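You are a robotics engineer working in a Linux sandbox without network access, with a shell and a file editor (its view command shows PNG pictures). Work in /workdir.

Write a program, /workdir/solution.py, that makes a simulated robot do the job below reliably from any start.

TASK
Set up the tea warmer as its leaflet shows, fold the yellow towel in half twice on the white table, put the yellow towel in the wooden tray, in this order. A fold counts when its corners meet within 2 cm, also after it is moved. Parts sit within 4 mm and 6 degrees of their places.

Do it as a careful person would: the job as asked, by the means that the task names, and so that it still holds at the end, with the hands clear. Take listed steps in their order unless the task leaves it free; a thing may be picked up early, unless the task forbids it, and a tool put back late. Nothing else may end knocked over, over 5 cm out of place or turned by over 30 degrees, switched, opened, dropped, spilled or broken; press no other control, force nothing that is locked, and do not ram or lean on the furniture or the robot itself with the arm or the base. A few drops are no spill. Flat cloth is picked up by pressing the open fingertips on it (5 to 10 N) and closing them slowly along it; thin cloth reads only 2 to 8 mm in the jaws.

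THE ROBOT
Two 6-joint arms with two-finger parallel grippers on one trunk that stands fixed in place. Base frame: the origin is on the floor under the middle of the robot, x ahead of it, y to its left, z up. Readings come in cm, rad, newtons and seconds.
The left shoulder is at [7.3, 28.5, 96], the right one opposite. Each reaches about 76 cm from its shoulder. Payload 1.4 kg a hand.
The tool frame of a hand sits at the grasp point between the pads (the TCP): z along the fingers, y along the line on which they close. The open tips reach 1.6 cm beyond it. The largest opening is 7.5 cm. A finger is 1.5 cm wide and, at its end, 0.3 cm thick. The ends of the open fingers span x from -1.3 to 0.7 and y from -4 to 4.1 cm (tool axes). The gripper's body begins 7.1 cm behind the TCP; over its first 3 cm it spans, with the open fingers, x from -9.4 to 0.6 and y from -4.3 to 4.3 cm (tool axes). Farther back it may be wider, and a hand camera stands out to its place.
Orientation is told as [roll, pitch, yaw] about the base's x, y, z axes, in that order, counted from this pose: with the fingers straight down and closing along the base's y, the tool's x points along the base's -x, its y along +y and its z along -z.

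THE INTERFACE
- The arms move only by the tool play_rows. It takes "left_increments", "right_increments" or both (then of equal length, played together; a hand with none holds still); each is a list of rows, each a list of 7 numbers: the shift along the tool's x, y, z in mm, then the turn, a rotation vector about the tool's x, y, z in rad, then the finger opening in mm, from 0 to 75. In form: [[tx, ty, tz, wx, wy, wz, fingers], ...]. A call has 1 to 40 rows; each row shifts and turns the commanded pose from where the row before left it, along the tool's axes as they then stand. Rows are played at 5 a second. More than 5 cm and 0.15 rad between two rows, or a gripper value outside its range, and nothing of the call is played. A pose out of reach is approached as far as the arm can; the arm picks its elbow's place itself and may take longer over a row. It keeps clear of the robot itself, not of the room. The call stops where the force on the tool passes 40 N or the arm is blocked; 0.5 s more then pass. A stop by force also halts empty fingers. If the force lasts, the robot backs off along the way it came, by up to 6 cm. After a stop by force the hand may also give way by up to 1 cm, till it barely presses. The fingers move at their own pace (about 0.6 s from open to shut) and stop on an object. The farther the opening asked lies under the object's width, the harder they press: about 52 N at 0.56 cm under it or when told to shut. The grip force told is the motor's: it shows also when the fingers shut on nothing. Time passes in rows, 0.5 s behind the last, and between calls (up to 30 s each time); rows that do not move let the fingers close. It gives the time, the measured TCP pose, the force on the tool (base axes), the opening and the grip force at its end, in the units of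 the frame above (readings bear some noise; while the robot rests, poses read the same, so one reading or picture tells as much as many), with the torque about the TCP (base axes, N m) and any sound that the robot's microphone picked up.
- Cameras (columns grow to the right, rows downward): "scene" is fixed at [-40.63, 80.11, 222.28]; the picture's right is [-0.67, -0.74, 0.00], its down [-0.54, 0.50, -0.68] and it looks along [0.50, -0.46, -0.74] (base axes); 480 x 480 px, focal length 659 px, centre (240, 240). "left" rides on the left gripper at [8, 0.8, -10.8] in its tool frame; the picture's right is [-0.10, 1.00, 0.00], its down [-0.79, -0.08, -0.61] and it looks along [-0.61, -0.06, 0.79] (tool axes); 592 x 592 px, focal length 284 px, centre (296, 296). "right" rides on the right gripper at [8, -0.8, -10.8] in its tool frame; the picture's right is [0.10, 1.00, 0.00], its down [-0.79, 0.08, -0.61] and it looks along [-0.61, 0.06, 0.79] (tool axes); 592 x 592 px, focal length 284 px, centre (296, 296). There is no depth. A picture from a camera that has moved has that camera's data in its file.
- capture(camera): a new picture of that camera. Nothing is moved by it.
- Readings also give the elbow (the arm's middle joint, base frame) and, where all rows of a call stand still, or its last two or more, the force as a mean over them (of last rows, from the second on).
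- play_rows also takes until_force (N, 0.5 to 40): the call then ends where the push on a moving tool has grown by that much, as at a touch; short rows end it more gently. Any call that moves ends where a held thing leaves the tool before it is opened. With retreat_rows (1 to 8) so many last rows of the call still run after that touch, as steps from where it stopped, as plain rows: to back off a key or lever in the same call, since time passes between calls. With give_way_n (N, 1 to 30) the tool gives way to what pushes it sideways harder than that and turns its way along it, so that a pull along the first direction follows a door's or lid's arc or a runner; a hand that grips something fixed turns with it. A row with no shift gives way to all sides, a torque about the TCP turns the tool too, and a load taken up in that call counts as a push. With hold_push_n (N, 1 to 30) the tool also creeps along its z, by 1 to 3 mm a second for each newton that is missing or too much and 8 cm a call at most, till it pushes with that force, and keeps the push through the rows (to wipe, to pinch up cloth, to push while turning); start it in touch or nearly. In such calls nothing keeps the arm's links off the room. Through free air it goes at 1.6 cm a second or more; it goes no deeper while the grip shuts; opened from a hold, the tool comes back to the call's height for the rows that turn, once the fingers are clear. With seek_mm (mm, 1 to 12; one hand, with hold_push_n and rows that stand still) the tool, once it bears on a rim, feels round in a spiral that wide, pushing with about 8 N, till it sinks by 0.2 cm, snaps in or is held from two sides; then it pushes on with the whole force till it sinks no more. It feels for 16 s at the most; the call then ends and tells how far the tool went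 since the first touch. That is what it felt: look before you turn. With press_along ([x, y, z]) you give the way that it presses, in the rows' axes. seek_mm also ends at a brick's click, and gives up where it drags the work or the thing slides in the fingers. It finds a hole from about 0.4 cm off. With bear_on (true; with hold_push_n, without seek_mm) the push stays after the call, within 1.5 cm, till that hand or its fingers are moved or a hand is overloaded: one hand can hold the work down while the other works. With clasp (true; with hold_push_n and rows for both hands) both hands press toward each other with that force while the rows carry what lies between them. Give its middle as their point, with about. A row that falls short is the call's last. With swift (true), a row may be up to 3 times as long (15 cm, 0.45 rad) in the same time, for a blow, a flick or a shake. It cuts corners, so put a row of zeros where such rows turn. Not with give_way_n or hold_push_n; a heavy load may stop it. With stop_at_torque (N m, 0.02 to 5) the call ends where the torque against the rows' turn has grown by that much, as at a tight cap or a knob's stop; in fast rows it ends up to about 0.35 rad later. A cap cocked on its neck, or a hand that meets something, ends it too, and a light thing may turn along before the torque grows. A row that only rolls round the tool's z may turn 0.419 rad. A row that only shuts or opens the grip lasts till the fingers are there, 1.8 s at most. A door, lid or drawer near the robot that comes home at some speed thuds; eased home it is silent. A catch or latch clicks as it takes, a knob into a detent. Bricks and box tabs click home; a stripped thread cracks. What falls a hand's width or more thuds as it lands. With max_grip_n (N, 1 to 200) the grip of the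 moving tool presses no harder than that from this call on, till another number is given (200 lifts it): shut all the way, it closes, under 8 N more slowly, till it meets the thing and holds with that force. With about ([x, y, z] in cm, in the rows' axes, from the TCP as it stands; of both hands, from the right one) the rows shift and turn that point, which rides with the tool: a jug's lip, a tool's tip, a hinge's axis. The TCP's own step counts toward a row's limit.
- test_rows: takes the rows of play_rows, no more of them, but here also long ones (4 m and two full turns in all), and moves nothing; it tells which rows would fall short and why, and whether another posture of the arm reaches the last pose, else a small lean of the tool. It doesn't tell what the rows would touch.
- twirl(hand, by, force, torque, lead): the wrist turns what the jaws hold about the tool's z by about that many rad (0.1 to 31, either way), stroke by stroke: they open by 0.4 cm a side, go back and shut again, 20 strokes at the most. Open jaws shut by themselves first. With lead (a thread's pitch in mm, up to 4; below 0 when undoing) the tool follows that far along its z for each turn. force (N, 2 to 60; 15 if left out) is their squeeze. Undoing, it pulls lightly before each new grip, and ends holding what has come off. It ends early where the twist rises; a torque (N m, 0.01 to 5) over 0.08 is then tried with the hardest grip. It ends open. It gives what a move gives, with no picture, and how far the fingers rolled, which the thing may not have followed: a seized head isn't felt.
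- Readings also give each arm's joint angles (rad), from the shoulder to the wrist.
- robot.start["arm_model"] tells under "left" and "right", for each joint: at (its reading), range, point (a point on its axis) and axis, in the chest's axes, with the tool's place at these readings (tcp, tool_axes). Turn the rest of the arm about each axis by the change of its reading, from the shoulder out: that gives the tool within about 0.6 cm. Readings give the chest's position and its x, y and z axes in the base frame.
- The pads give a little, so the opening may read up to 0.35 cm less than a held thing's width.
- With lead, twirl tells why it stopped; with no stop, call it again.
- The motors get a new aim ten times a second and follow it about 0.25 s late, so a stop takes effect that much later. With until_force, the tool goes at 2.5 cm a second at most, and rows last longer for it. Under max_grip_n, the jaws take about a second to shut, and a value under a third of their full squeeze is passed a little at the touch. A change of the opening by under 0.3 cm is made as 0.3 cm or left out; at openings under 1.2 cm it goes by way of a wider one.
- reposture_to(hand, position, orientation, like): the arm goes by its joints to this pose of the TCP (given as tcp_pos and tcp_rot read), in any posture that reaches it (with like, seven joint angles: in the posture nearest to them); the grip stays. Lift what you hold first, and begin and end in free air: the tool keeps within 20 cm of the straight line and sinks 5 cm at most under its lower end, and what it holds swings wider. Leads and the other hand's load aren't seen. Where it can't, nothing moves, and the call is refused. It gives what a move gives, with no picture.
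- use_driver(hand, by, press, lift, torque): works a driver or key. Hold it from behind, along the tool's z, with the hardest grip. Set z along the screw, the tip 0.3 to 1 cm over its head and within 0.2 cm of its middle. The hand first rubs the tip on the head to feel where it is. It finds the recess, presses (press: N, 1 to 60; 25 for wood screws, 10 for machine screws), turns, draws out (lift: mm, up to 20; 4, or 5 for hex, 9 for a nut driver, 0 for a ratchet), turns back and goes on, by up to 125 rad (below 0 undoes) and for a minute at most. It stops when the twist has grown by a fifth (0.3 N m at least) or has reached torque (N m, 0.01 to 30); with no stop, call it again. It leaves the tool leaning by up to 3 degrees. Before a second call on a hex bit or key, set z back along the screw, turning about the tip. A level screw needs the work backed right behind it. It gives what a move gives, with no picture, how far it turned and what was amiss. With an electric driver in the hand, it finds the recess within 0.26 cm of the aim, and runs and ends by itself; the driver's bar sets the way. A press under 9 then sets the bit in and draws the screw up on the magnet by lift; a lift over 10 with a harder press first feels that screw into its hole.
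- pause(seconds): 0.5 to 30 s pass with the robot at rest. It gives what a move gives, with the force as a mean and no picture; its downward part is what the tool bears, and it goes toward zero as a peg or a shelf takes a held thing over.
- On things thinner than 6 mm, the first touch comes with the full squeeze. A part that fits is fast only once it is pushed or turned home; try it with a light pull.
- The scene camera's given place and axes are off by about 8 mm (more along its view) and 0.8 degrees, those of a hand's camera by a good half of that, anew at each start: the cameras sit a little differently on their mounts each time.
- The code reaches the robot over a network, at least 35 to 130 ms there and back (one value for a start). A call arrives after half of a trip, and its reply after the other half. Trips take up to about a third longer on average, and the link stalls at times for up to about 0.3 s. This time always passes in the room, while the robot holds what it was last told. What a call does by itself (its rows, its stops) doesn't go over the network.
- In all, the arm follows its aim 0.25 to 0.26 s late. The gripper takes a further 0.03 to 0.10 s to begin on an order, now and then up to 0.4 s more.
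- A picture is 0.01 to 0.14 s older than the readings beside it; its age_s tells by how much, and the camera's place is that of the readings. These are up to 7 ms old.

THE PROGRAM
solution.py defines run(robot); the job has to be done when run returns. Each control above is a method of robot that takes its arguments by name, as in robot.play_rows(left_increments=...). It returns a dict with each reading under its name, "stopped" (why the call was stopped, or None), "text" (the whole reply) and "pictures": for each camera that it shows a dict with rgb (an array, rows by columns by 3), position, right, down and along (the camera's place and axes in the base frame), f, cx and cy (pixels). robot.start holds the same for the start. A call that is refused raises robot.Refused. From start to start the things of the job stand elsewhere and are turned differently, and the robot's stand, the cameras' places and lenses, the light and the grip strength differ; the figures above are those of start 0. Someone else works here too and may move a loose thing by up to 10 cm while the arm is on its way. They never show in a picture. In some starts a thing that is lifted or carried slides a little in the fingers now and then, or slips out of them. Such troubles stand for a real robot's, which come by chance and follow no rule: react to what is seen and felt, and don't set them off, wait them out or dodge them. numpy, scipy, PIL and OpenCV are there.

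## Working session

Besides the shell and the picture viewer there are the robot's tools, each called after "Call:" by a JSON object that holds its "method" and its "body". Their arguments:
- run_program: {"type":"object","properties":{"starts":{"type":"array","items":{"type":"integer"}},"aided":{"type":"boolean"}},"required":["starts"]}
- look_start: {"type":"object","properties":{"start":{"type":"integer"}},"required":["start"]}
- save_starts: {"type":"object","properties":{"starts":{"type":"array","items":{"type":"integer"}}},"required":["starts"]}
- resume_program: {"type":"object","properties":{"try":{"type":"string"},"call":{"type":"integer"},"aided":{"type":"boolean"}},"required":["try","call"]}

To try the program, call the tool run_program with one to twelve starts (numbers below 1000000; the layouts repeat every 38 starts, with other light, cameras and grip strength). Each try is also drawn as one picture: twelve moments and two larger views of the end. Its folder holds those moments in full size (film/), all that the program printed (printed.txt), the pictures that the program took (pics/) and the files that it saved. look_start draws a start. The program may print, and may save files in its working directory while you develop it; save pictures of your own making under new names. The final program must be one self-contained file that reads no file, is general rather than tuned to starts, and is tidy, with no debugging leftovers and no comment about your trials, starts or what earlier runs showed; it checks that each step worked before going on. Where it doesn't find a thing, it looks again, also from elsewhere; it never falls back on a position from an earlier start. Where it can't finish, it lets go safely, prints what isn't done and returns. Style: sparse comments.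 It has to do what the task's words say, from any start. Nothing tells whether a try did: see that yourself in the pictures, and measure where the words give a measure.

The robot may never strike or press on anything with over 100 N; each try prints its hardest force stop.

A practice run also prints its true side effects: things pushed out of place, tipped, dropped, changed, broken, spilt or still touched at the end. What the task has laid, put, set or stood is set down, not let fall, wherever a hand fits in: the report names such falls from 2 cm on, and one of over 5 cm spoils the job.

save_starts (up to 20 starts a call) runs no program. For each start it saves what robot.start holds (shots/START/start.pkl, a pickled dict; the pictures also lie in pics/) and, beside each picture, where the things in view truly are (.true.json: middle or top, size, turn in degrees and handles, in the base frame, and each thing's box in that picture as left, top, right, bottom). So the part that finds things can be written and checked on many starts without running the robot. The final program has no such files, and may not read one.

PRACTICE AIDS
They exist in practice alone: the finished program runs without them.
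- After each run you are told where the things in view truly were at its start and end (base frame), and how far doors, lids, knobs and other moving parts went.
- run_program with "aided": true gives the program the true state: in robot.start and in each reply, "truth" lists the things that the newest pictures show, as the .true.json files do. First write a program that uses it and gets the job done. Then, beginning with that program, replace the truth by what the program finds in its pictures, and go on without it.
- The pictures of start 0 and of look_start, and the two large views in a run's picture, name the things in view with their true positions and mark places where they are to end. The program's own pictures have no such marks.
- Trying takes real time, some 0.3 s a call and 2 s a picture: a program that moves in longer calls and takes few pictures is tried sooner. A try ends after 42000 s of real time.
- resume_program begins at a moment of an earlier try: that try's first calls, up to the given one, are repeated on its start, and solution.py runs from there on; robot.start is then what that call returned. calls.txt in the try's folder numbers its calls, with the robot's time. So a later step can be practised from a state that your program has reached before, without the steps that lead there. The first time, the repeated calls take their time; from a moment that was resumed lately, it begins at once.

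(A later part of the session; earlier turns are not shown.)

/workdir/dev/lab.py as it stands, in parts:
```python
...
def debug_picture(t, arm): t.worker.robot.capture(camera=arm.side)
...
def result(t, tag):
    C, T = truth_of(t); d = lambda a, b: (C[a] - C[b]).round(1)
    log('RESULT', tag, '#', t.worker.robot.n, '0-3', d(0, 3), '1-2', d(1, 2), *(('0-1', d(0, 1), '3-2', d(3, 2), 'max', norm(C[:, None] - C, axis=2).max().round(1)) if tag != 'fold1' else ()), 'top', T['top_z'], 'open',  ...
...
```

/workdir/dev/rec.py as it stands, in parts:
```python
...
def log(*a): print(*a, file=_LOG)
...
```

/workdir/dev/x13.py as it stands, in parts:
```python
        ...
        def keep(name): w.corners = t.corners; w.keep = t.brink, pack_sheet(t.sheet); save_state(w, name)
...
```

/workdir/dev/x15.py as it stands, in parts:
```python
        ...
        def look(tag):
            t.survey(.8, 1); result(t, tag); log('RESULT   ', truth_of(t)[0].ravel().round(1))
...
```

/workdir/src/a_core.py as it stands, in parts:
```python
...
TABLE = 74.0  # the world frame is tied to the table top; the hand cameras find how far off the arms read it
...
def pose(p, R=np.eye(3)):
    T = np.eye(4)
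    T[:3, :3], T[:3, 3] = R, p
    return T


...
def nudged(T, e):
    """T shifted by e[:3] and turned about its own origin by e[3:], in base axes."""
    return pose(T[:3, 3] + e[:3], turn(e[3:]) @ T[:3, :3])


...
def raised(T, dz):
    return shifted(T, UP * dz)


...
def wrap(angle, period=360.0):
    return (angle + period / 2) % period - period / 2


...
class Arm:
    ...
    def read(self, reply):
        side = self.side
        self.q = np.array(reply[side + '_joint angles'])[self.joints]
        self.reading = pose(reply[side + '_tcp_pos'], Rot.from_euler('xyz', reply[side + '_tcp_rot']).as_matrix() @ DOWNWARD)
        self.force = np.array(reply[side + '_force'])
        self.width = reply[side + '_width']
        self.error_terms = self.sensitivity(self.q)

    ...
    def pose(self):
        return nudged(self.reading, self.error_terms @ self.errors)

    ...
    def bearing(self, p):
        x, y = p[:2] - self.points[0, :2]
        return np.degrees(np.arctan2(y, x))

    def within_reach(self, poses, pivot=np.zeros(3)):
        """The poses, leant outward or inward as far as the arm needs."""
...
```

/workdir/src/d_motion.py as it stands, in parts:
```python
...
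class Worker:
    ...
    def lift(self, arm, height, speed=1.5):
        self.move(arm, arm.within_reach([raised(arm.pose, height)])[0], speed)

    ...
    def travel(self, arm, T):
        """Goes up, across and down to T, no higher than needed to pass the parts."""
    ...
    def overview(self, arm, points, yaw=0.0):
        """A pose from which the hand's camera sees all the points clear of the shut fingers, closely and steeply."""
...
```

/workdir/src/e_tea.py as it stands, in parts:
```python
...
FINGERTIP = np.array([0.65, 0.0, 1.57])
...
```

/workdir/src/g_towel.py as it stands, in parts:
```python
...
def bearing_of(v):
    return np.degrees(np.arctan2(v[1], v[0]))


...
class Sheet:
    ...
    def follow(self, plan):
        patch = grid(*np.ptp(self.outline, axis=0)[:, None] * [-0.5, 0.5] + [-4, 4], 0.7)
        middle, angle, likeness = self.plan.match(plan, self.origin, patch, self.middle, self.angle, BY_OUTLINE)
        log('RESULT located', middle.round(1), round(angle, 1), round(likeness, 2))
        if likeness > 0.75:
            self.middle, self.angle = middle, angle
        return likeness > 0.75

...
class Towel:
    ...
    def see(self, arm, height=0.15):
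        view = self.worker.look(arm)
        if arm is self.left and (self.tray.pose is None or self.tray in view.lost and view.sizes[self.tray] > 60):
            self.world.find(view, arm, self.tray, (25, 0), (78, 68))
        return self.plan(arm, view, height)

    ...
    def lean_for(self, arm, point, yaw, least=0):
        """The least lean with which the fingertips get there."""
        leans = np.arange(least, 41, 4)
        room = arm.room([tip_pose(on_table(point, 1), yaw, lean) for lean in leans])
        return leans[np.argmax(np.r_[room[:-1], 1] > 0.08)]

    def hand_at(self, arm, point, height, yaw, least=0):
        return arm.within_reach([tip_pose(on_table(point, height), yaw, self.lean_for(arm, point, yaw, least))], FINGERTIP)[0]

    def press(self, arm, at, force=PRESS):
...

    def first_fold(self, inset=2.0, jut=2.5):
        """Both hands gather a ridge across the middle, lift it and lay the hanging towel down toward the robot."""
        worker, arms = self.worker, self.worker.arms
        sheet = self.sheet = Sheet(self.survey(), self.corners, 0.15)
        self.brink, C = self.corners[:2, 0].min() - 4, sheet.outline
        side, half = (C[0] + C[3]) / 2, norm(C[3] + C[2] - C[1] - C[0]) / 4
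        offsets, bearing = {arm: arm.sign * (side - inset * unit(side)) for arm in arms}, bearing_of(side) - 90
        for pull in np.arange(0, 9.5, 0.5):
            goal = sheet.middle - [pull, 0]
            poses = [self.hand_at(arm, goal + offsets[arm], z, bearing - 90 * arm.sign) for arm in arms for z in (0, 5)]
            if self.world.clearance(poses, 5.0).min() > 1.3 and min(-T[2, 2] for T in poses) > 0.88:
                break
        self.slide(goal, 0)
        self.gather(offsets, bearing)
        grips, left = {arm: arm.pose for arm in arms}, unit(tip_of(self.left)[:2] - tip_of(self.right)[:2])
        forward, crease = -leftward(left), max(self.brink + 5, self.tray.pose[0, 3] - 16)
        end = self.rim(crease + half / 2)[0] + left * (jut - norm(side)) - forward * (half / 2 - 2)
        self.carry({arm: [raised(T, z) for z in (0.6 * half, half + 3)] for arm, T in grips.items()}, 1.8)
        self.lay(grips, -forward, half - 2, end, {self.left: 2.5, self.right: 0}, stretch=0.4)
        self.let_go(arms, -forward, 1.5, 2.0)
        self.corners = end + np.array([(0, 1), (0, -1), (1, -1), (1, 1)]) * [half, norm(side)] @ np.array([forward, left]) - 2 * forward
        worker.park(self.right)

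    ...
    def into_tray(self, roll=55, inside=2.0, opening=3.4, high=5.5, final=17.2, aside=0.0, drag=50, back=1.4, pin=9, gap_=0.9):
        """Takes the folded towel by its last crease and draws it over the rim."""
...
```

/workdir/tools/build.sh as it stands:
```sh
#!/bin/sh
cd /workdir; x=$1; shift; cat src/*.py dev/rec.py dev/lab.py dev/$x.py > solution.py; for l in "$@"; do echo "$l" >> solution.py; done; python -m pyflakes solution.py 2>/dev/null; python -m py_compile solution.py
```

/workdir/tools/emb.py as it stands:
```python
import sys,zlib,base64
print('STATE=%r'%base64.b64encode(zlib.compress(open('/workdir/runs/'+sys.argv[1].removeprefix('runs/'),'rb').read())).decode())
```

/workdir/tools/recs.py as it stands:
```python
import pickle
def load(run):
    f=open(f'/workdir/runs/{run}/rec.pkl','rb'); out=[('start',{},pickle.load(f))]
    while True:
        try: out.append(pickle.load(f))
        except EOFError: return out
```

```bash
cd /workdir; cat src/c_vision.py; sed -n '/def into_tray/,/^[^ ]/p' dev/sol_058.txt | head -60; cat dev/rec.py
```

```text
# ---------------------------------------------------------------- pictures

HAND = 15  # label of the fingers in a rendering; parts are numbered from 1
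CLEAR_ROWS = 385  # below this row a hand camera sees its own gripper


def ramp(v, low, high):
    return np.clip((v - low) / (high - low), 0, 1)


class View:
    """A white-balanced picture with the pose of its camera."""

    def __init__(self, picture, white):
        self.rgb = picture['rgb']
        self.f, self.centre = picture['f'], np.array([picture['cx'], picture['cy']])
        self.pose = pose(picture['position'], turn(turn_of(np.c_[picture['right'], picture['down'], picture['along']])))
        image = cv2.GaussianBlur(self.rgb.astype(np.float32), (0, 0), 0.7)
        pixels = image[:CLEAR_ROWS:3, ::3].reshape(-1, 3) + 1
        if white is None:
            white = np.median(image[470:560, 230:370], axis=(0, 1))
        for spread in (0.2, 0.1, 0.06):
            ratio = pixels / white
            level = ratio.mean(1)
            neutral = np.ptp(ratio, axis=1) < spread * level
            neutral &= level > 0.65 * np.percentile(level, 90)
            if neutral.sum() > 300:
                white = np.median(pixels[neutral], axis=0)
        self.white = white
        self.image = image / white.astype(np.float32)
        self.likeness, self.lost = {}, []

    def project(self, X):
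        Y = (X - self.pose[:3, 3]) @ self.pose[:3, :3]
        return Y[..., :2] / np.maximum(Y[..., 2:], 0.5) * self.f + self.centre, Y[..., 2]

    def on_plane(self, pixels, z):
        rays = np.insert((np.asarray(pixels) - self.centre) / self.f, 2, 1.0, axis=-1) @ self.pose[:3, :3].T
        return self.pose[:3, 3] + rays * (z - self.pose[2, 3]) / np.minimum(rays[..., 2:], -0.05)

    def like(self, colour):
        """How much each pixel looks like the colour, from 0 to 1."""
        if not self.likeness:
            r, g, b = cv2.split(cv2.GaussianBlur(self.image, (0, 0), 1.0))
            level = (r + g + b) / 3
            green, yellow = (g - r) / (level + 0.1), ((r + g) / 2 - b) / (level + 0.1)
            neutral = ramp(green, 0.18, 0.08) * ramp(yellow, 0.25, 0.12)
            ground = cv2.blur(cv2.dilate(cv2.medianBlur(level, 5), np.ones((15, 15))), (15, 15))
            self.likeness = {
                'green': ramp(green, 0.08, 0.2) * ramp(yellow - green, 0.25, 0.1),
                'yellow': ramp(yellow, 0.12, 0.3) * ramp(green, 0.05, -0.02),
                'olive': ramp(yellow, 0.15, 0.3) * ramp(green, -0.06, 0.0) * ramp(yellow - green, 0.05, 0.2) * ramp(level, 0.7, 0.55),
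                'brown': ramp(-green, 0.2, 0.35) * ramp(level, 0.75, 0.6),
                'table': ramp(np.hypot(green, yellow), 0.11, 0.07) * ramp(level, 0.25, 0.4),
                'black': ramp(level, 0.6, 0.4) * neutral,
                'grey': ramp(level / ground, 0.92, 0.72) * neutral * ramp(level, 0.15, 0.3),
            }
        return self.likeness[colour]


def lookup(image, pixels, outside=0):
    """Nearest values of a half-size or full-size map of the picture."""
    at = np.floor(pixels * (image.shape[1] / 592)).astype(int)
    inside = (at >= 0).all(-1) & (at[..., 0] < image.shape[1]) & (at[..., 1] < image.shape[0])
    return np.where(inside, image[at[..., 1] * inside, at[..., 0] * inside], outside)


def render(view, clouds):
    """Half-size depth and label maps of labelled point clouds."""
    key = np.full((CLEAR_ROWS // 2, 296), 1e7, np.float32)
    for label, cloud in clouds:
        u, depth = view.project(cloud)
        keep = (depth > 2) & (u >= 0).all(1) & (u[:, 0] < 592) & (u[:, 1] < CLEAR_ROWS - 1)
        u = (u[keep] / 2).astype(int)
        np.minimum.at(key.ravel(), u[:, 1] * 296 + u[:, 0], (np.round(depth[keep] * 50) * 16 + label).astype(np.float32))
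    key = cv2.erode(key, np.ones((3, 3))).astype(int)
    return key // 16 / 50, key % 16


def edge_offsets(image, pixels, normals, channels, reach):
    """Where along each normal its channel drops most sharply, and by how much."""
    s = np.arange(-np.ceil(reach.max()) - 2, np.ceil(reach.max()) + 2.1, 0.5)
    at = (pixels[:, None] + s[:, None] * normals[:, None] - 0.5).astype(np.float32)
    values = cv2.remap(image, at[..., 0], at[..., 1], cv2.INTER_LINEAR, borderMode=cv2.BORDER_REPLICATE)
    values = (values * channels[:, None]).sum(2)
    drop, s = values[:, :-4] - values[:, 4:], s[2:-2]
    drop = np.where((channels > 0).all(1, keepdims=True), abs(drop), drop)
    near = s / reach[:, None]
    i, j = np.arange(len(drop)), (drop * np.exp(-0.5 * near ** 2) * (abs(near) <= 1)).argmax(1)
    for _ in range(3):
        j = np.clip(j, 1, len(s) - 2)
        j = np.clip(j + (drop[i, j + 1] > drop[i, j]) - (drop[i, j - 1] > drop[i, j]), 1, len(s) - 2)
    a, b, c = drop[i, j - 1], drop[i, j], drop[i, j + 1]
    return s[j] + 0.5 * np.clip(0.5 * (a - c) / np.minimum(a - 2 * b + c, -1e-6), -1, 1), b


def image_normals(view, X, N):
    """Pixels, unit normals in the picture, and pixels per cm of shift, for edge points X with normals N."""
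    u, depth = view.project(X)
    n = (N @ view.pose[:3, :3])[:, :2]
    return u, unit(n), N * (view.f / np.maximum(depth, 0.5) / np.maximum(norm(n, axis=1), 1e-3))[:, None]


def camera_mount(view, reading, opening):
    """The camera's pose in the frame of the fingers, fitted to their outline in a picture of the empty hand."""
    sides = []
    for s in (1, -1):
        corners = (FINGER_OUTLINE + [0, opening / 2, 0]) * [1, s, 1]
        for a, b, n in zip(corners, corners[1:], (12, 12, 2, 4, 22)):
            sides += [np.r_[a + (b - a) * t, (b - a) * s] for t in 0.05 + 0.9 * (np.arange(n) + 0.5) / n]
    X, tangents = np.split(np.array(sides), 2, axis=1)
    nominal = view.pose = inv(reading) @ view.pose
    prior = np.repeat([0.35, 0.005], 3) ** -2.0
    for reach in (24, 18, 14, 10, 6, 4, 3, 2, 2):
        N = unit(np.cross(tangents, X - view.pose[:3, 3]))
        u, n, a = image_normals(view, X, N * np.sign(N[0, 1]))
        image = np.log(view.image + 0.25) if reach > 4 else view.image * 1.6
        e, strength = edge_offsets(image, u, n, np.tile(DARK, (len(X), 1)), np.full(len(X), reach))
        w = (strength > 0.1) / (1 + (e / max(0.5, reach / 2.5)) ** 2) ** 2 / 0.09
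        J = -np.c_[a, np.cross(X - view.pose[:3, 3], a)]
        step = np.linalg.solve(J.T @ (J * w[:, None]) + np.diag(prior), J.T @ (w * e) + prior * gap(view.pose, nominal))
        view.pose = nudged(view.pose, step)
    return view.pose, np.mean((abs(e) < 0.8) & (strength > 0.1))


# ---------------------------------------------------------------- what is where

OUTLINE_CHANNEL = {'green': GREEN, 'yellow': YELLOW, 'black': DARK, 'grey': DARK, 'olive': np.array([-0.3, 0.0, -0.7]),
                   'brown': np.array([0.4, -0.5, -0.5])}
ON_TABLE = (0.5, 0.5, 0.02, 0.002, 0.002, 0.04)


class World:
    """One Kalman filter over the arms' errors and the parts' poses, fed by edges in the hand cameras' pictures."""

    def __init__(self, arms):
        self.arms = arms
        self.things = all_things()
        self.slots, size = {}, 0
        for item, n in [(arm, len(Arm.SPREAD)) for arm in arms] + [(thing, 6) for thing in self.things.values()]:
            self.slots[item], size = slice(size, size + n), size + n
        self.cov = np.eye(size)
        for arm in arms:
            self.forget(arm, Arm.SPREAD)

    def forget(self, item, spread):
        slot = self.slots[item]
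        self.cov[slot], self.cov[:, slot] = 0, 0
        self.cov[slot, slot] = np.diag(np.square(spread))

    def loosen(self, thing, amount):
        """Allows for a shift on its base, or for a slide and a swing between the fingers."""
        if thing.holder is None:
            ways = np.diag([1, 1, 0, 0, 0, 0.1 * bool(thing.symmetry)])
        else:
            ways = np.diag([1, 0.2, 1, 0.04, 0.14, 0.04]) * ([1, 1, 1, 0, 0, 0] if thing.name == 'ball' else 1)
            ways[4, :3] = np.cross(ways[4, 3:], thing.pose[:3, 3])
        self.cov[self.slots[thing], self.slots[thing]] += ways.T @ ways * amount ** 2

    def arm_moved(self, arm, before):
        local = slice(self.slots[arm].stop - 6, self.slots[arm].stop)
        keep = arm.persistence(before)
        arm.errors[-6:] *= keep
        self.cov[local] *= keep
        self.cov[:, local] *= keep
        self.cov[local, local] += np.diag((1 - keep ** 2) * Arm.SPREAD[-6:] ** 2)

    def put(self, thing, T, spread, holder=None):
        thing.pose, thing.holder = T if holder is None else inv(holder.pose) @ T, holder
        self.forget(thing, spread)

    def known(self):
        return [thing for thing in self.things.values() if thing.pose is not None]

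    def trusted(self, view, *also):
        return [thing for thing in self.known() if thing in also or thing not in view.lost]

    def clearance(self, poses, opening, skip=(), held=None, fingers=COARSE_FINGER):
        """For each pose of a hand, how far it and what it holds stay from the parts."""
        clouds = [both_fingers(fingers, opening), HAND_BODY] + ([apply(held.pose, held.tree.data[::5])] if held else [])
        slack = np.concatenate([np.full(len(cloud), s) for cloud, s in zip(clouds, (0.1, 0.6, 0.2))])
        T = np.array(poses)
        X = np.vstack(clouds) @ T[:, :3, :3].transpose(0, 2, 1) + T[:, None, :3, 3]
        room = np.where(slack > 0.5, X[..., 2] - TABLE - 1, 3.0)
        for thing in self.known():
            if thing.holder is None and thing not in skip:
                Y = apply(inv(thing.pose), X)
                near = (Y[..., 2] < thing.height + 3) & (norm(Y[..., :2], axis=2) < thing.radius + 3)
                distance = thing.tree.query(Y[near], distance_upper_bound=3.6)[0]
                room[near] = np.minimum(room[near], distance - np.broadcast_to(slack, near.shape)[near])
        return room.min(1)

    def snapshot(self):
        return self.cov.copy(), [arm.errors.copy() for arm in self.arms], [thing.pose for thing in self.things.values()]

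    def restore(self, snapshot):
        self.cov = snapshot[0].copy()
        for arm, errors in zip(self.arms, snapshot[1]):
            arm.errors = errors.copy()
        for thing, T in zip(self.things.values(), snapshot[2]):
            thing.pose = T

    def correct(self, x):
        for arm in self.arms:
            arm.errors = arm.errors + x[self.slots[arm]]
        for thing in self.known():
            thing.pose = nudged(thing.pose, x[self.slots[thing]])

    def rendering(self, view, arm, things):
        view.pose = arm.pose @ arm.mount
        labels = list(self.things.values())
        clouds = [(labels.index(thing) + 1, apply(thing.place, thing.cloud)) for thing in things]
        return render(view, clouds + [(HAND, apply(arm.pose, both_fingers(FINGER, arm.width)))])

    def visible_edges(self, view, arm, things):
        depths, labels = self.rendering(view, arm, self.known())
        colours = np.array(['table'] + [thing.colour for thing in self.things.values()] + ['hand'] * HAND)
        near_hand = cv2.dilate((labels == HAND).astype(np.uint8), np.ones((3, 3)))
        found = {}
        for thing in things:
            T = thing.place
            E = thing.edges(apply(inv(T), view.pose[:3, 3]))
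            X = apply(T, E[:, :3])
            u, n, _ = image_normals(view, X, E[:, 3:6] @ T[:3, :3].T)
            depth = view.project(X)[1]
            outline = ~E[:, 6:].any(1)
            behind, within = colours[lookup(labels, u + 6 * n)], lookup(labels, u - 2 * n)
            ok = (u > 5).all(1) & (u[:, 0] < 587) & (depth > 3) & (lookup(near_hand, u, 1) == 0)
            ok &= (within == list(self.things).index(thing.name) + 1) & (lookup(depths, u) > depth - np.where(outline, 3.0, 1.0))
            ok &= ~outline | ((behind != thing.colour) & (behind != 'hand') & (lookup(depths, u + 6 * n) > depth - 0.5))
            E[outline, 6:] = OUTLINE_CHANNEL.get(thing.colour, 0)
            if thing.colour in ('black', 'grey'):
                E[outline & (behind == 'green'), 6:] = -GREEN
            if ok.sum() >= 12:
                first = np.unique(np.c_[u[ok] // 4, outline[ok]], axis=0, return_index=True)[1]
                found[thing] = E[ok][first]
        return found

    def jacobian(self, arm, thing, X, a):
        """How the filter's terms move the part's points X along a, as seen from the hand."""
        J = np.zeros((len(X), len(self.cov)))
        J[:, self.slots[thing]] = np.c_[a, np.cross(X - thing.place[:3, 3], a)]
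        if thing.holder is arm:
            J[:, self.slots[thing]] = J[:, self.slots[thing]] @ np.kron(np.eye(2), arm.pose[:3, :3])
        else:
            J[:, self.slots[arm]] = -np.c_[a, np.cross(X - arm.pose[:3, 3], a)] @ arm.error_terms
        return J

    def rough_step(self, view, arm, things):
        """Tries out the three main ways in which the filter's errors can shift the picture."""
        rows, flows = [], []
        for thing, E in self.visible_edges(view, arm, things).items():
            E = E[::1 + len(E) // 30]
            X = apply(thing.place, E[:, :3])
            u, n, _ = image_normals(view, X, E[:, 3:6] @ thing.place[:3, :3].T)
            slopes = np.stack([view.project(X + d)[0] - u for d in 0.01 * np.eye(3)], 2) * 100
            rows.append(np.c_[u, n, E[:, 6:]])
            flows.append(self.jacobian(arm, thing, X.repeat(2, 0), slopes.reshape(-1, 3)))
        if not rows:
            return np.zeros(len(self.cov))
        (u, n, channels), root = np.split(np.vstack(rows), [2, 4], axis=1), np.linalg.cholesky(self.cov)
        shifts, sizes, ways = np.linalg.svd(np.vstack(flows) @ root, full_matrices=False)
        counts = np.minimum(sizes[:3] / np.sqrt(len(u)) * 1.6, (18, 12, 4)).astype(int)
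        tries = np.stack(np.meshgrid(*(np.arange(-k, k + 1) * 4 / (k + 0.5) for k in counts)), -1).reshape(-1, 3)
        at = u + (tries * sizes[:3] @ shifts[:, :3].T).reshape(len(tries), -1, 2)
        inner, outer = (cv2.remap(view.image, (at + s * n).astype(np.float32), None, cv2.INTER_NEAREST,
                                  borderMode=cv2.BORDER_REPLICATE) for s in (-3, 3))
        drop = ((inner - outer) * channels).sum(2)
        scores = ramp(np.where((channels > 0).all(1), abs(drop), drop), 0.03, 0.2).mean(1) - 0.012 * (tries ** 2).sum(1)
        return root @ (tries[scores.argmax()] @ ways[:3])

    def fit(self, view, arm, things, rough=False):
        """Updates the filter from one picture. Gives, for each part in view, the share of its edges that were met."""
        prior = np.linalg.inv(self.cov)
        x = self.rough_step(view, arm, things) if rough else np.zeros(len(self.cov))
        self.correct(x)
        for stage, widest in enumerate((12, 9, 7, 5, 4, 3, 2, 2) if rough else (28, 18, 11, 7, 4, 3, 2, 2)):
            view.pose = arm.pose @ arm.mount
            if stage in (0, 2, 4):
                edges = self.visible_edges(view, arm, things)
            info, pull, met = prior.copy(), -prior @ x, {}
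            for thing, E in edges.items():
                T = thing.place
                X = apply(T, E[:, :3])
                u, n, a = image_normals(view, X, E[:, 3:6] @ T[:3, :3].T)
                J = self.jacobian(arm, thing, X, a)
                reach = np.clip(3 * np.sqrt(((J @ self.cov) * J).sum(1)) + 2, 2, widest)
                e, strength = edge_offsets(view.image, u, n, E[:, 6:], reach)
                noise = np.hypot(0.35, 0.025 * norm(a, axis=1))
                w = ramp(strength, 0.025, 0.1) / (1 + (e / np.maximum(1.3 * noise, reach / 3)) ** 2) ** 2
                w *= min(1, 40 / len(E)) / noise ** 2
                info += J.T @ (J * w[:, None])
                pull += J.T @ (w * e)
                met[thing] = np.mean((strength > 0.04) & (abs(e) < 0.6 + 1.5 * noise))
            step = np.linalg.solve(info, pull)
            x += step
            self.correct(step)
        self.cov = np.linalg.inv(info)
        self.cov = (self.cov + self.cov.T) / 2
        view.pose = arm.pose @ arm.mount
        view.edges = edges
        return met

    def match(self, view, thing, E, origins, free):
        """Colour contrast across the edges E for each origin, scaled down where they are hidden."""
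        steps = (-0.9, 0.5) if thing.colour in ('green', 'brown') and len(origins) > 1 else (-0.3, 0.3)
        inner, outer = (view.project(origins[:, None] + E[:, :3] + s * E[:, 3:6])[0] for s in steps)
        seen = lookup(free, inner) & lookup(free, outer)
        like = view.like(thing.colour)
        contrast = ((lookup(like, inner) - lookup(like, outer)) * seen).sum(1)
        score = contrast / np.maximum(seen.sum(1), 0.75 * len(E))
        if thing.colour == 'yellow':
            halo = view.project(origins[:, None] + around(17) * (thing.radius + 1.3) + UP)[0]
            seen = lookup(free, halo)
            score *= ramp((lookup(view.like('table'), halo) * seen).sum(1) / np.maximum(seen.sum(1), 1), 0.35, 0.65)
        return score

    def candidates(self, view, arm, thing, z, low, high):
        others = [other for other in self.known() if other is not thing and other.name != 'dish']
        free = self.rendering(view, arm, others)[1] == 0
        grid = np.stack(np.meshgrid(*[np.arange(-3.8, 4, 0.4)] * 2, [0.0]), -1).reshape(-1, 3)
        tiles = np.stack(np.meshgrid(*(np.arange(a + 4, b + 3.9, 8) for a, b in zip(low, high)), [z]), -1).reshape(-1, 3)
        origins, scores = [tiles[:1]], [0]
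        for tile in tiles[(abs(view.project(tiles)[0] - [296, 190]) < [380, 270]).all(1)]:
            E = thing.edges(view.pose[:3, 3] - tile, 1 if thing.symmetry in (90, 360) else None)
            E = E[~E[:, 6:].any(1)] if thing.outlined else E[~(E[:, 6:] > 0).all(1)]
            E = E[outermost(E, view.pose[:3, 3] - tile)] if thing.colour != 'black' else E
            origins.append(tile + grid)
            scores.append(self.match(view, thing, E[::max(1, len(E) // 45)], origins[-1], free))
        origins, scores = np.vstack(origins), np.hstack(scores) * 1.0
        scores *= ((origins[:, :2] > low) & (origins[:, :2] < high)).all(1)
        for _ in range(3):
            best = scores.argmax()
            if scores[best] < 0.45:
                return
            yield origins[best], scores[best]
            scores[norm(origins - origins[best], axis=1) < 3] = 0

    def scan_yaw(self, view, arm, thing):
        """Turns a part about its axis to where its notches, arms or handle show best."""
        free = self.rendering(view, arm, [])[1] == 0
        origin = thing.place[:3, 3]
        if thing.name == 'warmer':
            u = view.project(origin + around(721)[:-1, None] * np.linspace(5.72, 6.0, 4)[:, None] + 5 * UP)[0]
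            at = (u - 0.5).astype(np.float32)
            rim = np.log(cv2.remap(view.image, at[..., 0], at[..., 1], cv2.INTER_LINEAR).mean(1) + 0.05)
            seen = ndimage.minimum_filter1d(lookup(free, u).all(1), 21, mode='wrap')
            odd = ramp(norm(rim - ndimage.median_filter(rim, (61, 1), mode='wrap'), axis=1), 0.05, 0.25) * seen
            window = 1.5 * (abs(np.arange(-30, 31)) <= 10) - 0.5
            scores = ndimage.convolve1d(odd, window / 42, mode='wrap').reshape(4, -1).sum(0)
            yaws = np.arange(180) / 2
        else:
            yaws, scores = np.arange(0, thing.symmetry, thing.symmetry / 90), []
            for yaw in yaws:
                R = turn(UP * np.radians(yaw))
                E = thing.edges((view.pose[:3, 3] - origin) @ R)
                E = E[norm(E[:, :2], axis=1) > (2.6 if thing.name == 'grate' else 6.0)][::3]
                scores.append(self.match(view, thing, np.c_[E[:, :3] @ R.T, E[:, 3:6] @ R.T], origin[None], free)[0])
        return yaws[np.argmax(scores)], np.max(scores)

    def best_of(self, view, arm, thing, poses, keep=False):
        """Fits the part from each of the poses and takes the one whose edges are met best."""
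        before, fits = self.snapshot(), []
        for T in ([None] if keep else []) + poses:
            self.restore(before)
            if T is not None:
                self.put(thing, T, ON_TABLE)
            share = self.fit(view, arm, self.trusted(view, thing)).get(thing, 0)
            fits.append(((share - 0.7) * len(view.edges.get(thing, ())) + 8 * (T is None), share, self.snapshot()))
        _, share, state = max(fits, key=lambda fit: fit[0])
        self.restore(state)
        return share

    def turns(self, view, arm, thing):
        """The poses that a scan round the part's axis suggests."""
        yaw = self.scan_yaw(view, arm, thing)[0] if thing.name != 'tray' else 0.0
        return [pose(thing.pose[:3, 3], turn(UP * np.radians(yaw + flip))) for flip in range(0, thing.symmetry, 180)]

    def find(self, view, arm, thing, low, high, z=TABLE, needed=0.42):
        """Searches a rectangle for a part standing at height z and takes the best fit into the filter."""
        thing.pose, thing.holder = None, None
        before, best = self.snapshot(), (needed, None)
        for origin, score in list(self.candidates(view, arm, thing, z, low, high)):
            if score < best[0]:
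                break
            self.restore(before)
            poses = [pose(origin)]
            if thing.symmetry:
                self.put(thing, poses[0], ON_TABLE)
                if thing.colour == 'green':
                    self.fit(view, arm, self.trusted(view, thing))
                poses = self.turns(view, arm, thing)
                self.restore(before)
            share = self.best_of(view, arm, thing, poses)
            log('     cand', thing.name, origin, round(score, 2), round(share, 2))
            if share ** 2 * score > best[0]:
                best = share ** 2 * score, self.snapshot()
        self.restore(best[1] or before)
        return best[1] is not None


def outermost(E, eye):
    """Which edges lie on the hull of the whole figure."""
    rays = E[:, :3] - eye
    rays = rays[:, :2] / rays[:, 2:]
    sides = ConvexHull(rays).equations
    return (rays @ sides[:, :2].T + sides[:, 2]).max(1) > -0.15 / eye[2]
    def into_tray(self, roll=50, inside=1.3, opening=3.6, high=5.5, final=17.7):
        """Takes the folded towel by its last crease and draws it over the rim."""
        worker, arm, C = self.worker, self.left, self.corners
        out, point = unit(C[0] + C[3] - C[1] - C[2]), (C[0] + C[3]) / 2
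        arm.opening, yaw, lean = opening, bearing_of(out) - 90, 15
        worker.travel(arm, self.hand_at(arm, point - out * 5, 9, yaw - 90))
        point = point + out * self.see(arm, 1.0).edge(point, out)

        def hand(beyond, z):
            return sidelong(on_table(point + out * beyond, z), yaw, lean, roll, opening)

        worker.travel(arm, hand(2, 5))
        worker.move(arm, hand(1.2, 2))
        worker.settle(arm, hand(1.2, 0.3), 0.2, 0.1)
        worker.move(arm, hand(-inside, 0.3), 0.5)
        self.slide_jaws([arm], 0.0, 2)
        log('RESULT taken', arm.width); result(self, 'taken')
        middle = self.tray.pose[0, 3]
        rim, inward = self.rim(np.clip(point[0], middle - 3, middle + 3))

        def over(u, z, roll):
            return sidelong(on_table(rim + u * inward, z), bearing_of(inward) - 90, lean, roll)

        self.carry({arm: [raised(arm.pose, 1), over(-7, 3, roll), over(-2, high, roll), over(8, high, roll)]}, 1.2)
        result(self, 'on rim')
        self.carry({arm: [over(final + 0.8, high - 0.5, roll)]}, 1.2)
        result(self, 'inside')
        self.carry({arm: [over(final + 0.2, 3, 25), over(final, 1.6, 20)]}, 1.0)
        self.slide_jaws([arm], 1.6, 1)
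        self.carry({arm: [shifted(arm.pose, np.r_[inward * u, z]) for u, z in ((0.5, 1.5), (3, 4), (4, 8))]}, 1.0)
        log('RESULT tail', ((truth_of(self)[0][:, :2] - rim) @ inward).round(1), truth_of(self)[0][:, 2] - 74)
        self.corners = self.tray.pose[:2, 3] + turned(np.array([(-9, 8), (-9, -8), (9, -8), (9, 8)]), bearing_of(inward) - 90)


# ======== development wrapper ========


# ======== development wrapper ========
import pickle, time, traceback
np.set_printoptions(precision=2, suppress=True, linewidth=220)
_LOG = open('dev.txt', 'w', buffering=1)
def log(*a): print(*a, file=_LOG)
def _strip(r):
    r = dict(r)
    if 'pictures' in r: r['pictures'] = {c: {k: v for k, v in p.items() if k != 'rgb'} for c, p in r['pictures'].items()}
    return r
class Rec:
    def __init__(s, robot):
        s.r = robot; s.start = robot.start; s.Refused = robot.Refused; s.n = 0; s.truth = {}
        s.f = open('rec.pkl', 'wb'); pickle.dump(robot.start, s.f); s.note(robot.start)
    def note(s, r):
        s.seen = [t['name'] for t in r.get('truth') or []]
        for t in r.get('truth') or []: s.truth[t['name']] = t
    def __getattr__(s, name):
        def call(**k):
            t = time.time(); s.n += 1
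            r = getattr(s.r, name)(**k); s.note(r)
            pickle.dump((name, k, _strip(r)), s.f); s.f.flush()
            if name == 'play_rows':
                o = {a: b for a, b in k.items() if 'incre' not in a and a != 'press_along'}
                for h in ('left', 'right'):
                    if h + '_increments' in k:
                        log(f'  #{s.n} t{r["clock"]:.0f} {h[0]} n{len(k[h+"_increments"])}', np.array(r[h + '_tcp_pos']), np.degrees(r[h + '_tcp_rot']).round(0), 'F', r[h + '_force'], 'w', r[h + '_width'], r[h + '_finger_force'], o or '', (r['stopped'] or (r['text'].split('arm can: ')[1] if 'arm can: ' in r['text'] else ''))[:75], r.get('sound') or '', f'{time.time()-t:.1f}s')
            else: log(f'  #{s.n}', name, k, f'{time.time()-t:.1f}s')
            return r
        return call
_NAMES={'green tea warmer':'warmer','tealight':'tealight','cross grate':'grate','green teapot':'teapot','ginger piece':'ginger','steel infuser':'infuser','blooming tea ball':'ball','green teapot lid':'lid'}
def _overlay(view):
    im = view.rgb[:400].copy()
    for th, E in view.edges_before.items():
        if th.pose is None: continue
        T = th.place; u, n, a = image_normals(view, apply(T, E[:, :3]), E[:, 3:6] @ T[:3, :3].T)
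        e, b = edge_offsets(view.image, u, n, E[:, 6:], np.full(len(E), 3.)); ok = (b > .04) & (abs(e) < .6 + 1.5 * np.hypot(.35, .025 * norm(a, axis=1)))
        for q, k in zip(u, ok): cv2.circle(im, (int(q[0]), int(q[1])), 1, (0, 0, 255) if k else (255, 0, 0), -1)
    return im
def debug_look(worker, arm, view):
    log('     met', ' '.join(f'{t.name[:5]}:{m:.2f}/{len(view.edges.get(t, []))}' for t, m in view.met.items()), 'lost' if view.lost else '', [t.name for t in view.lost] or '')
    cv2.imwrite(f'ov_{worker.robot.n:03d}.jpg', _overlay(view)[..., ::-1], [1, 88])
def log_truth(robot, worker):
    T = {_NAMES[n]: t for n, t in robot.truth.items() if n in _NAMES}
    if 'warmer' in T:
        w = np.array(T['warmer']['centre']); out = []
        for n, z in dict(tealight=-1.1, grate=2.3, teapot=7.3, ginger=4.2, infuser=8.9, ball=7.6, lid=13.0).items():
            if n in T:
                d = np.array(T[n]['centre']) - w - [0, 0, z] - (.18 * heading(T[n]['yaw']) if n == 'teapot' else 0)
                if norm(d[:2]) < 5: out.append(f"{n[:5]}:{d[0]:.1f},{d[1]:.1f},{d[2]:.1f}" + (f" y{wrap(T[n]['yaw'] - T['warmer']['yaw'], 90):.0f}" if n in ('grate', 'teapot') else '') + (f" t{T[n]['tilt']}" if T[n]['tilt'] else ''))
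        log('TRUTH', ' | '.join(out))
def save_state(worker, name='state.pkl'):
    keys = ('errors', 'mount', 'white', 'opening', 'held')
    pickle.dump(dict(n=worker.robot.n, start={k: v for k, v in worker.robot.start.items() if k != 'pictures'}, cov=worker.world.cov, corners=getattr(worker, 'corners', None), keep=getattr(worker, 'keep', None), arms=[{k: getattr(a, k) for k in keys} for a in worker.arms], things={n: t.pose for n, t in worker.things.items()}), open(name, 'wb'))
    log('STATE', name, 'call', worker.robot.n)
def load_state(robot, path):
    import base64, zlib; S = pickle.loads(zlib.decompress(base64.b64decode(path))); now = robot.start; robot.start = S['start']
    worker = Worker(robot); worker.world.cov = S['cov']; worker.corners = S.get('corners'); worker.keep = S.get('keep')
    for a, d in zip(worker.arms, S['arms']):
        a.__dict__.update(d)
        if a.side + '_tcp_pos' in now: a.read(now)
    for n, T in S['things'].items(): worker.things[n].pose = T
    robot.start = dict(S['start'], **now); robot.n = S['n']
    return worker
```

```bash
cd /workdir; cat dev/x15.py; cat dev/v1.txt; cat tools/rb.sh tools/res.sh tools/ed.py tools/pm.py; ls runs | tail -30
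```

```text
def run(robot):
    robot = Rec(robot)
    try:
        w = load_state(robot, STATE); pretend(w); t = Towel(w); t.corners = w.corners
        unkeep(t, w)
        L, R = w.arms; arm = L
        def keep(name): w.corners = t.corners; w.keep = t.brink, pack_sheet(t.sheet); save_state(w, name)
        def look(tag):
            t.survey(.8, 1); result(t, tag); log('RESULT   ', truth_of(t)[0].ravel().round(1))
        g = dict(globals(), **locals()); exec(V, g)
    except Exception:
        log(traceback.format_exc()); print(traceback.format_exc()[-100:])
V='''
C = t.corners; forward, across = unit(C[1] + C[2] - C[0] - C[3]), unit(C[1] - C[2]); yaw = bearing_of(forward) + 90
def hand(point, ahead, z): return sidelong(on_table(point + ahead * forward, z), yaw, 20, 30)
edge = C[1] - 3.5 * across
w.travel(arm, hand(edge, -10, 6))
t.carry({arm: [hand(edge, -10, 3.0), hand(edge, -6, 2.2), hand(edge, 0.5, 2.0), hand(edge, 1.5, 6)]}, 1.2)
look('stroked'); keep('state2.pkl')
t.into_tray(); w.travel(t.left, w.overview(t.left, np.insert(t.corners, 2, TABLE, axis=1))); t.see(t.left, 1.2); result(t, 'end')
'''
#!/bin/sh
# rb.sh xN run/state.pkl [lines]
cd /workdir; x=$1; st=$2; shift; shift; tools/build.sh $x "$@"; python tools/emb.py $st >> solution.py
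#!/bin/sh
# res.sh [run number] [pattern to drop]
cd /workdir; n=${1:-$(ls runs | tail -1 | cut -c1-3)}
for d in runs/${n}_*; do echo "== $d"; grep -E "^RESULT|Error|Failed|STATE" $d/dev.txt | grep -vE "${2:-located|fed|STATE}" | sed 's/^RESULT //; s/  */ /g; s/\[ /[/g; s/ \]/]/g' | cut -c1-170; done
def sub(path, old, new, count=1):
    path = {'A':'src/a_core.py','B':'src/b_shapes.py','C':'src/c_vision.py','D':'src/d_motion.py','E':'src/e_tea.py','F':'src/f_cloth.py','G':'src/g_towel.py'}.get(path, path)
    s = open(path).read()
    assert old in s, (path, old)
    open(path, 'w').write(s.replace(old, new, count))
"""pm.py cols w crop(x0,y0,x1,y1|full) run:call,call ... -> view/m.png (pictures by call number)"""
import sys,glob,cv2,numpy as np,pickle
sys.path.insert(0,'/workdir/tools')
from recs import load
cols,w=int(sys.argv[1]),int(sys.argv[2]); crop=None if sys.argv[3]=='full' else list(map(int,sys.argv[3].split(',')))
ims=[]; cv2.imwrite('/workdir/view/m.png',np.zeros((8,8,3),np.uint8))
for a in sys.argv[4:]:
    run,sel=a.split(':'); run=glob.glob(f'/workdir/runs/{run}*')[0] if '_' not in run else '/workdir/runs/'+run
    L=[l.split() for l in open(run+'/dev.txt') if l.startswith('  #') and ' capture ' in l]
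    files=sorted(glob.glob(run+'/pics/*.png'))[-len(L):]; by={int(l[0][1:]):f for l,f in zip(L,files)}; ks=sorted(by)
    for s in sel.split(','):
        if s[0]=='p': fs=[(s,glob.glob(f'{run}/plan_{int(s[1:]):03d}.jpg')[0])]
        elif '-' in s[1:]: lo,hi=s.rstrip('lrs').split('-'); fs=[(k,by[k]) for k in ks if int(lo)<=k<=int(hi) and (s[-1].isdigit() or by[k].split('_')[-1][0]==s[-1])]
        else: k=ks[int(s)] if s[0]=='-' else min(ks,key=lambda k:abs(k-int(s)+.1)); fs=[(k,by[k])]
        for k,f in fs:
            im=cv2.imread(f); h=w if not crop else w*(crop[3]-crop[1])//(crop[2]-crop[0])
            if crop and s[0]!='p' and 'scene' not in f: im=im[crop[1]:crop[3],crop[0]:crop[2]]
            if 'scene' in f: im=im[100:480,0:380]
            sc=min(w/im.shape[1],h/im.shape[0]); im=cv2.resize(im,None,fx=sc,fy=sc,interpolation=cv2.INTER_AREA if sc<1 else cv2.INTER_CUBIC)
            o=np.zeros((h,w,3),np.uint8); o[:im.shape[0],:im.shape[1]]=im[:h,:w]
            cv2.putText(o,f'{run.split("/")[-1].replace("_start","/")} #{k}{f.split("_")[-1][0] if s[0]!="p" else ""}',(3,13),0,.45,(0,0,255),1,16); ims.append(o)
ims+=[ims[0]*0]*(-len(ims)%cols)
cv2.imwrite('/workdir/view/m.png',np.vstack([np.hstack(ims[i:i+cols]) for i in range(0,len(ims),cols)]))
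045_start12
045_start18
045_start2
045_start34
046_start2
047_start2
048_start2
049_start2
050_start2
051_start2
052_start12
053_start12
054_start12
055_start12
056_start11
056_start14
056_start2
056_start34
057_start2
058_start11
058_start14
058_start2
058_start34
059_start2
060_start2
061_start11
062_start11
063_start11
064_start2
065_start2
```

```bash
cd /workdir; cp src/g_towel.py dev/g_towel_065.txt; python - <<'E'
import re
s=open('src/g_towel.py').read(); o=open('dev/sol_058.txt').read()
old=o[o.index('    def into_tray'):o.index('\n\n# ======== development wrapper')]
s=s[:s.index('    def into_tray')]+old.rstrip()+'\n'
s=s.replace('inset=2.0, jut=2.5','inset=2.0, jut=2.9')
open('src/g_towel.py','w').write(s)
E
cat > dev/v2.txt <<'E'
V='''
look('before')
C = t.corners; mid = C.mean(0); log('RESULT mid', mid, C.ravel())
arm.opening = 7.0
yaw = arm.bearing(mid) + 45
lean = max(t.lean_for(arm, mid, yaw), t.lean_for(arm, mid, yaw - 90)); log('RESULT lean', yaw, lean)
start = t.hand_at(arm, mid, 0.7, yaw, lean)
w.travel(arm, raised(start, 5)); t.press(arm, start, 8); debug_picture(t, arm)
tip = arm.pose @ pose(FINGERTIP); move = np.r_[2, 0, 0, 0, 0, np.radians(-90)]
for ss in ((1,2,3,4),(5,6,7,8)):
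    w.follow({arm: arm.within_reach([nudged(tip, move * s / 8) @ pose(-FINGERTIP) for s in ss], FINGERTIP)}, 1.0); debug_picture(t, arm); result(t, 'turning')
w.lift(arm, 6)
look('turned'); keep('state3.pkl')
'''
E
tools/rb.sh x15 runs/064_start2/state2.pkl "$(cat dev/v2.txt)"; tools/res.sh 064 | tail -12
```

```text
== runs/064_start2
stroked # 118 0-3 [1. -0.3 0.4] 1-2 [-0.1 0.9 -0.1] 0-1 [0.8 -0.2 0.8] 3-2 [-0.3 1. 0.3] max 1.2 top 77.3 open 0.27
 [52.9 -8.9 74.9 52.1 -8.7 74.1 52.2 -9.6 74.2 51.9 -8.6 74.5]
taken 0.3 [-0.3 -0.7 -0.3] [8. -13.3 -1.6]
taken # 135 0-3 [1. -0.2 0.4] 1-2 [-0.1 0.9 -0.1] 0-1 [0.8 0. 0.8] 3-2 [-0.3 1.1 0.3] max 1.3 top 77.4 open 0.27
pulled # 137 0-3 [1.2 0.5 0.3] 1-2 [-0.1 0.9 -0.1] 0-1 [1. 1.3 0.7] 3-2 [-0.3 1.7 0.3] max 2.5 top 77.5 open 0.28
on rim # 139 0-3 [1.3 0.2 0.2] 1-2 [0. 0.9 -0.1] 0-1 [1.6 1.5 0.4] 3-2 [0.3 2.2 0.1] max 2.9 top 80.9 open 0.27
inside # 141 0-3 [1.4 0.4 0.2] 1-2 [-0.1 0.5 -0.1] 0-1 [1.6 2.2 0.6] 3-2 [0.1 2.3 0.3] max 3.1 top 80.3 open 0.26
tail [4.7 2.5 2. 4.3] [1.2 0.6 0.7 1.]
end # 148 0-3 [1.3 0.3 0.2] 1-2 [-0.1 0.5 -0.1] 0-1 [1.6 2.1 0.6] 3-2 [0.2 2.3 0.3] max 3.0 top 77.5 open 0.28
```

Call:
{"method": "resume_program", "body": {"try": "064_start2", "call": 118, "aided": true}}

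```text
start 2: the program ran to its end; ended at 229 s after 16 calls; force stops 0; side effects: none; picture: runs/066_start2/film.png
truly, at the start (base frame, cm): green tea warmer middle [54.0, -24.5, 76.5], turned -45.0 degrees; tealight middle [42.3, -26.7, 74.8], turned -85.0 degrees; cross grate middle [37.0, -39.5, 74.6], turned -41.0 degrees; green teapot middle [51.7, -51.4, 78.4], turned -172.0 degrees; ginger piece middle [34.2, -28.8, 74.8], turned -87.0 degrees; steel infuser middle [51.6, -36.6, 77.0], turned -94.0 degrees; blooming tea ball middle [39.9, -19.5, 76.0], turned -99.0 degrees; green teapot lid middle [35.8, -56.7, 75.9], turned -76.0 degrees; yellow towel middle [51.5, 2.9, 74.1], its own corners [[35.4, 21.2, 74.2], [36.6, -15.0, 74.3], [66.7, -14.9, 74.1], [65.5, 21.4, 74.1]], 100% lying open; white table top [56.5, -8.0, 74.0], turned -90.0 degrees; towel tray top [52.9, 33.0, 74.5], turned -1.0 degrees; little dish middle [39.9, -19.5, 74.6], turned -99.0 degrees; gingerbread roof middle [31.5, -80.5, 75.2], turned 0.0 degrees; lower tree half middle [45.5, -76.1, 78.7], turned -90.0 degrees; gingerbread fence middle [40.5, -80.5, 76.9], turned -90.0 degrees; wooden tray middle [52.9, 33.0, 75.2], turned -1.0 degrees
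truly, at the end (base frame, cm): green tea warmer middle [54.0, -24.5, 76.5], turned -45.0 degrees; tealight middle [42.3, -26.7, 74.8], turned -85.0 degrees; cross grate middle [37.0, -39.5, 74.6], turned -41.0 degrees; green teapot middle [51.7, -51.4, 78.4], turned -172.0 degrees; ginger piece middle [34.2, -28.8, 74.8], turned -87.0 degrees; steel infuser middle [51.6, -36.6, 77.0], turned -94.0 degrees; blooming tea ball middle [39.9, -19.5, 76.0], turned -99.0 degrees; green teapot lid middle [35.8, -56.7, 75.9], turned -76.0 degrees; yellow towel middle [44.9, -1.5, 74.6], its own corners [[45.1, -13.0, 74.8], [45.1, -12.2, 74.1], [44.5, -12.9, 74.2], [45.0, -12.0, 74.5]], 27% lying open; white table top [56.5, -8.0, 74.0], turned -90.0 degrees; towel tray top [52.9, 33.0, 74.5], turned -1.0 degrees; little dish middle [39.9, -19.5, 74.6], turned -99.0 degrees; wooden tray middle [52.9, 33.0, 75.2], turned -1.0 degrees
```

```bash
cd /workdir; tools/res.sh 066; grep -E "press|#1[23][0-9]" runs/066_start2/dev.txt | cut -c1-170; python tools/pm.py 3 500 0,0,592,420 066:119-140
```

```text
== runs/066_start2
before # 120 0-3 [1. -0.3 0.4] 1-2 [-0.1 0.9 -0.1] 0-1 [0.8 -0.2 0.8] 3-2 [-0.3 1. 0.3] max 1.2 top 77.3 open 0.27
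 [52.9 -8.9 74.9 52.1 -8.7 74.1 52.2 -9.6 74.2 51.9 -8.6 74.5]
mid [44.84 -2.34] [36.05 4.75 38.19 -12.63 53.8 -9.62 51.3 8.15]
lean 5.225830737263479 4
turning # 129 0-3 [0.5 -0.8 0.4] 1-2 [0.4 0.9 -0.1] 0-1 [0.3 -0.7 0.8] 3-2 [0.2 1. 0.3] max 1.1 top 77.2 open 0.27
turning # 131 0-3 [0.2 -0.9 0.3] 1-2 [0.5 0.7 -0.1] 0-1 [0.1 -0.7 0.7] 3-2 [0.4 0.9 0.3] max 1.0 top 77.2 open 0.27
turned # 134 0-3 [0.1 -1. 0.3] 1-2 [0.6 0.7 -0.1] 0-1 [0. -0.8 0.7] 3-2 [0.5 0.9 0.3] max 1.1 top 77.2 open 0.27
 [45.1 -13. 74.8 45.1 -12.2 74.1 44.5 -12.9 74.2 45. -12. 74.5]
  #120 capture {'camera': 'left'} 1.0s
  #121 t206 l n6 [44.02 -1.67 81.4 ] [ 1. -1.  5.] F [-2.0, 0.6, 0.3] w 7.05 0.0    1.8s
  #122 t207 l n2 [44.85 -1.16 78.61] [ 0. -1.  5.] F [-2.8, 1.9, -0.2] w 7.05 0.0    0.7s
  #123 t208 l n3 [44.75 -1.25 77.47] [ 0. -0.  4.] F [-0.2, 0.1, 0.0] w 7.05 0.0    1.7s
  #124 t210 l n4 [44.62 -1.49 77.58] [ 0. -1.  4.] F [0.5, 0.3, -0.1] w 7.05 0.0    1.4s
  #125 t213 l n10 [44.68 -1.29 76.18] [ 0. -1.  5.] F [2.3, 1.0, 6.3] w 7.05 0.2 {'hold_push_n': 8}   11.3s
  #126 t214 l n5 [44.68 -1.31 76.14] [ 0. -1.  5.] F [-0.4, 3.1, 7.1] w 7.02 0.0 {'hold_push_n': 8}   9.1s
   press left 126 [ 0.2  0.1 -0.4] slope [-0.3 -0. ] 7.1
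  #127 capture {'camera': 'left'} 1.1s
  #128 t218 l n17 [45.62 -2.   75.99] [ -2.  -7. -40.] F [2.4, -2.2, 7.0] w 7.05 0.0    24.1s
  #129 capture {'camera': 'left'} 1.2s
  #130 t222 l n17 [46.85 -3.49 76.14] [  2. -11. -86.] F [3.1, -4.2, 5.8] w 7.02 0.0    17.3s
  #131 capture {'camera': 'left'} 0.9s
  #132 t224 l n4 [45.89 -2.75 79.88] [ -1.  -7. -86.] F [-2.4, 2.4, 0.8] w 7.05 0.0    3.6s
  #133 t229 l n22 [43.34 -1.31 82.96] [ 2. -7. 14.] F [-0.1, 0.2, -0.3] w 0.0 44.2    2.7s
  #134 capture {'camera': 'left'} 0.5s
```

View /workdir/view/m.png

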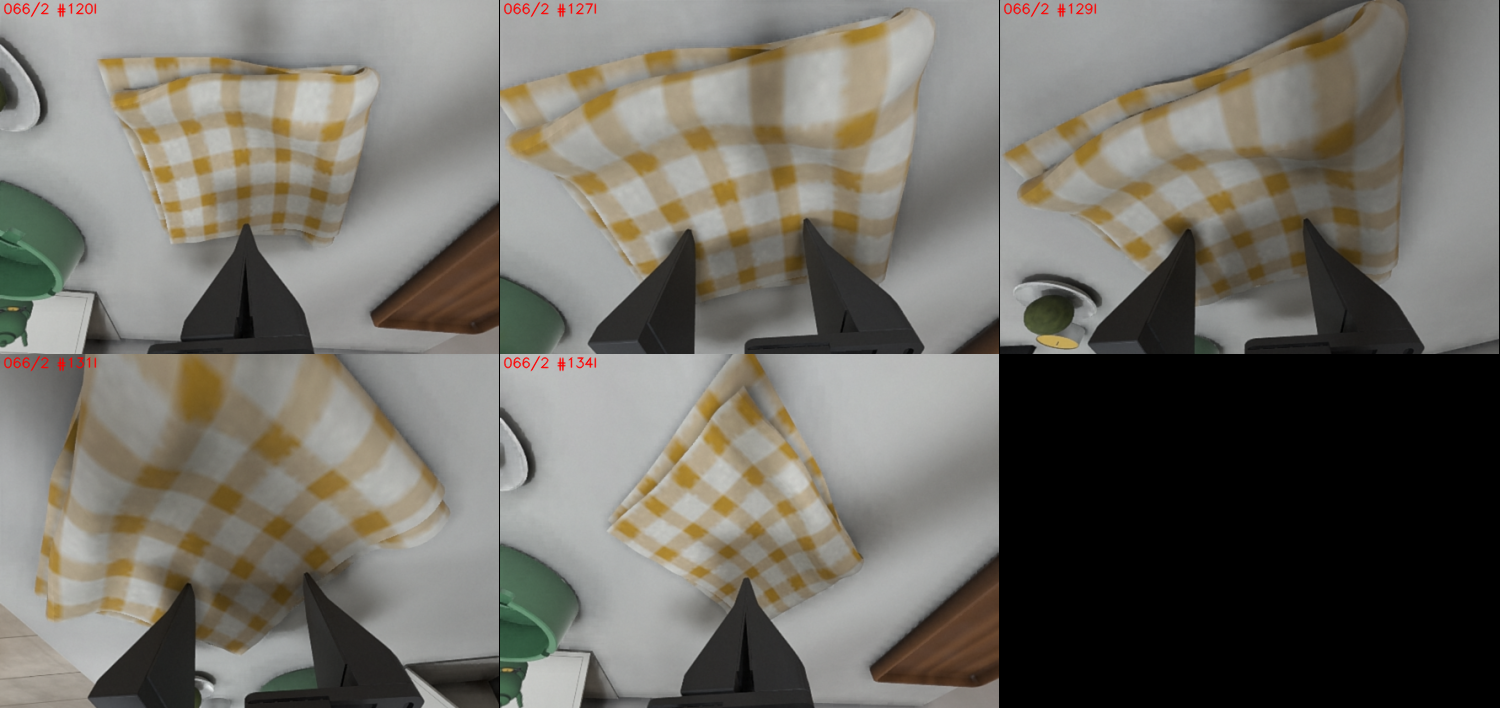

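```bash
cd /workdir; cat > dev/v2.txt <<'E'
V='''
C = t.corners; mid = C.mean(0); log('RESULT mid', mid, C.ravel())
ang = wrap(bearing_of(C[1]-C[0]), 90); ang = -(ang % 90); log('RESULT ang', ang)
arm.opening = 7.0; swing = ang * 1.5
yaw = arm.bearing(mid) - swing / 2
lean = max(t.lean_for(arm, mid, yaw), t.lean_for(arm, mid, yaw + swing)); log('RESULT lean', yaw, lean)
start = t.hand_at(arm, mid, 0.7, yaw, lean)
w.travel(arm, raised(start, 5)); t.press(arm, start, 8)
tip = arm.pose @ pose(FINGERTIP); move = np.r_[3, 3, 0, 0, 0, np.radians(swing)]
w.follow({arm: arm.within_reach([nudged(tip, move * s / 4) @ pose(-FINGERTIP) for s in (1,2,3,4)], FINGERTIP)}, 1.0); debug_picture(t, arm)
w.lift(arm, 6)
look('turned'); keep('state3.pkl'); log('RESULT', t.corners.ravel())
t.into_tray(final=16); w.travel(t.left, w.overview(t.left, np.insert(t.corners, 2, TABLE, axis=1))); t.see(t.left, 1.2); result(t, 'end')
'''
E
tools/rb.sh x15 runs/066_start2/state3.pkl "$(cat dev/v2.txt)"
```

```text
(no output)
```

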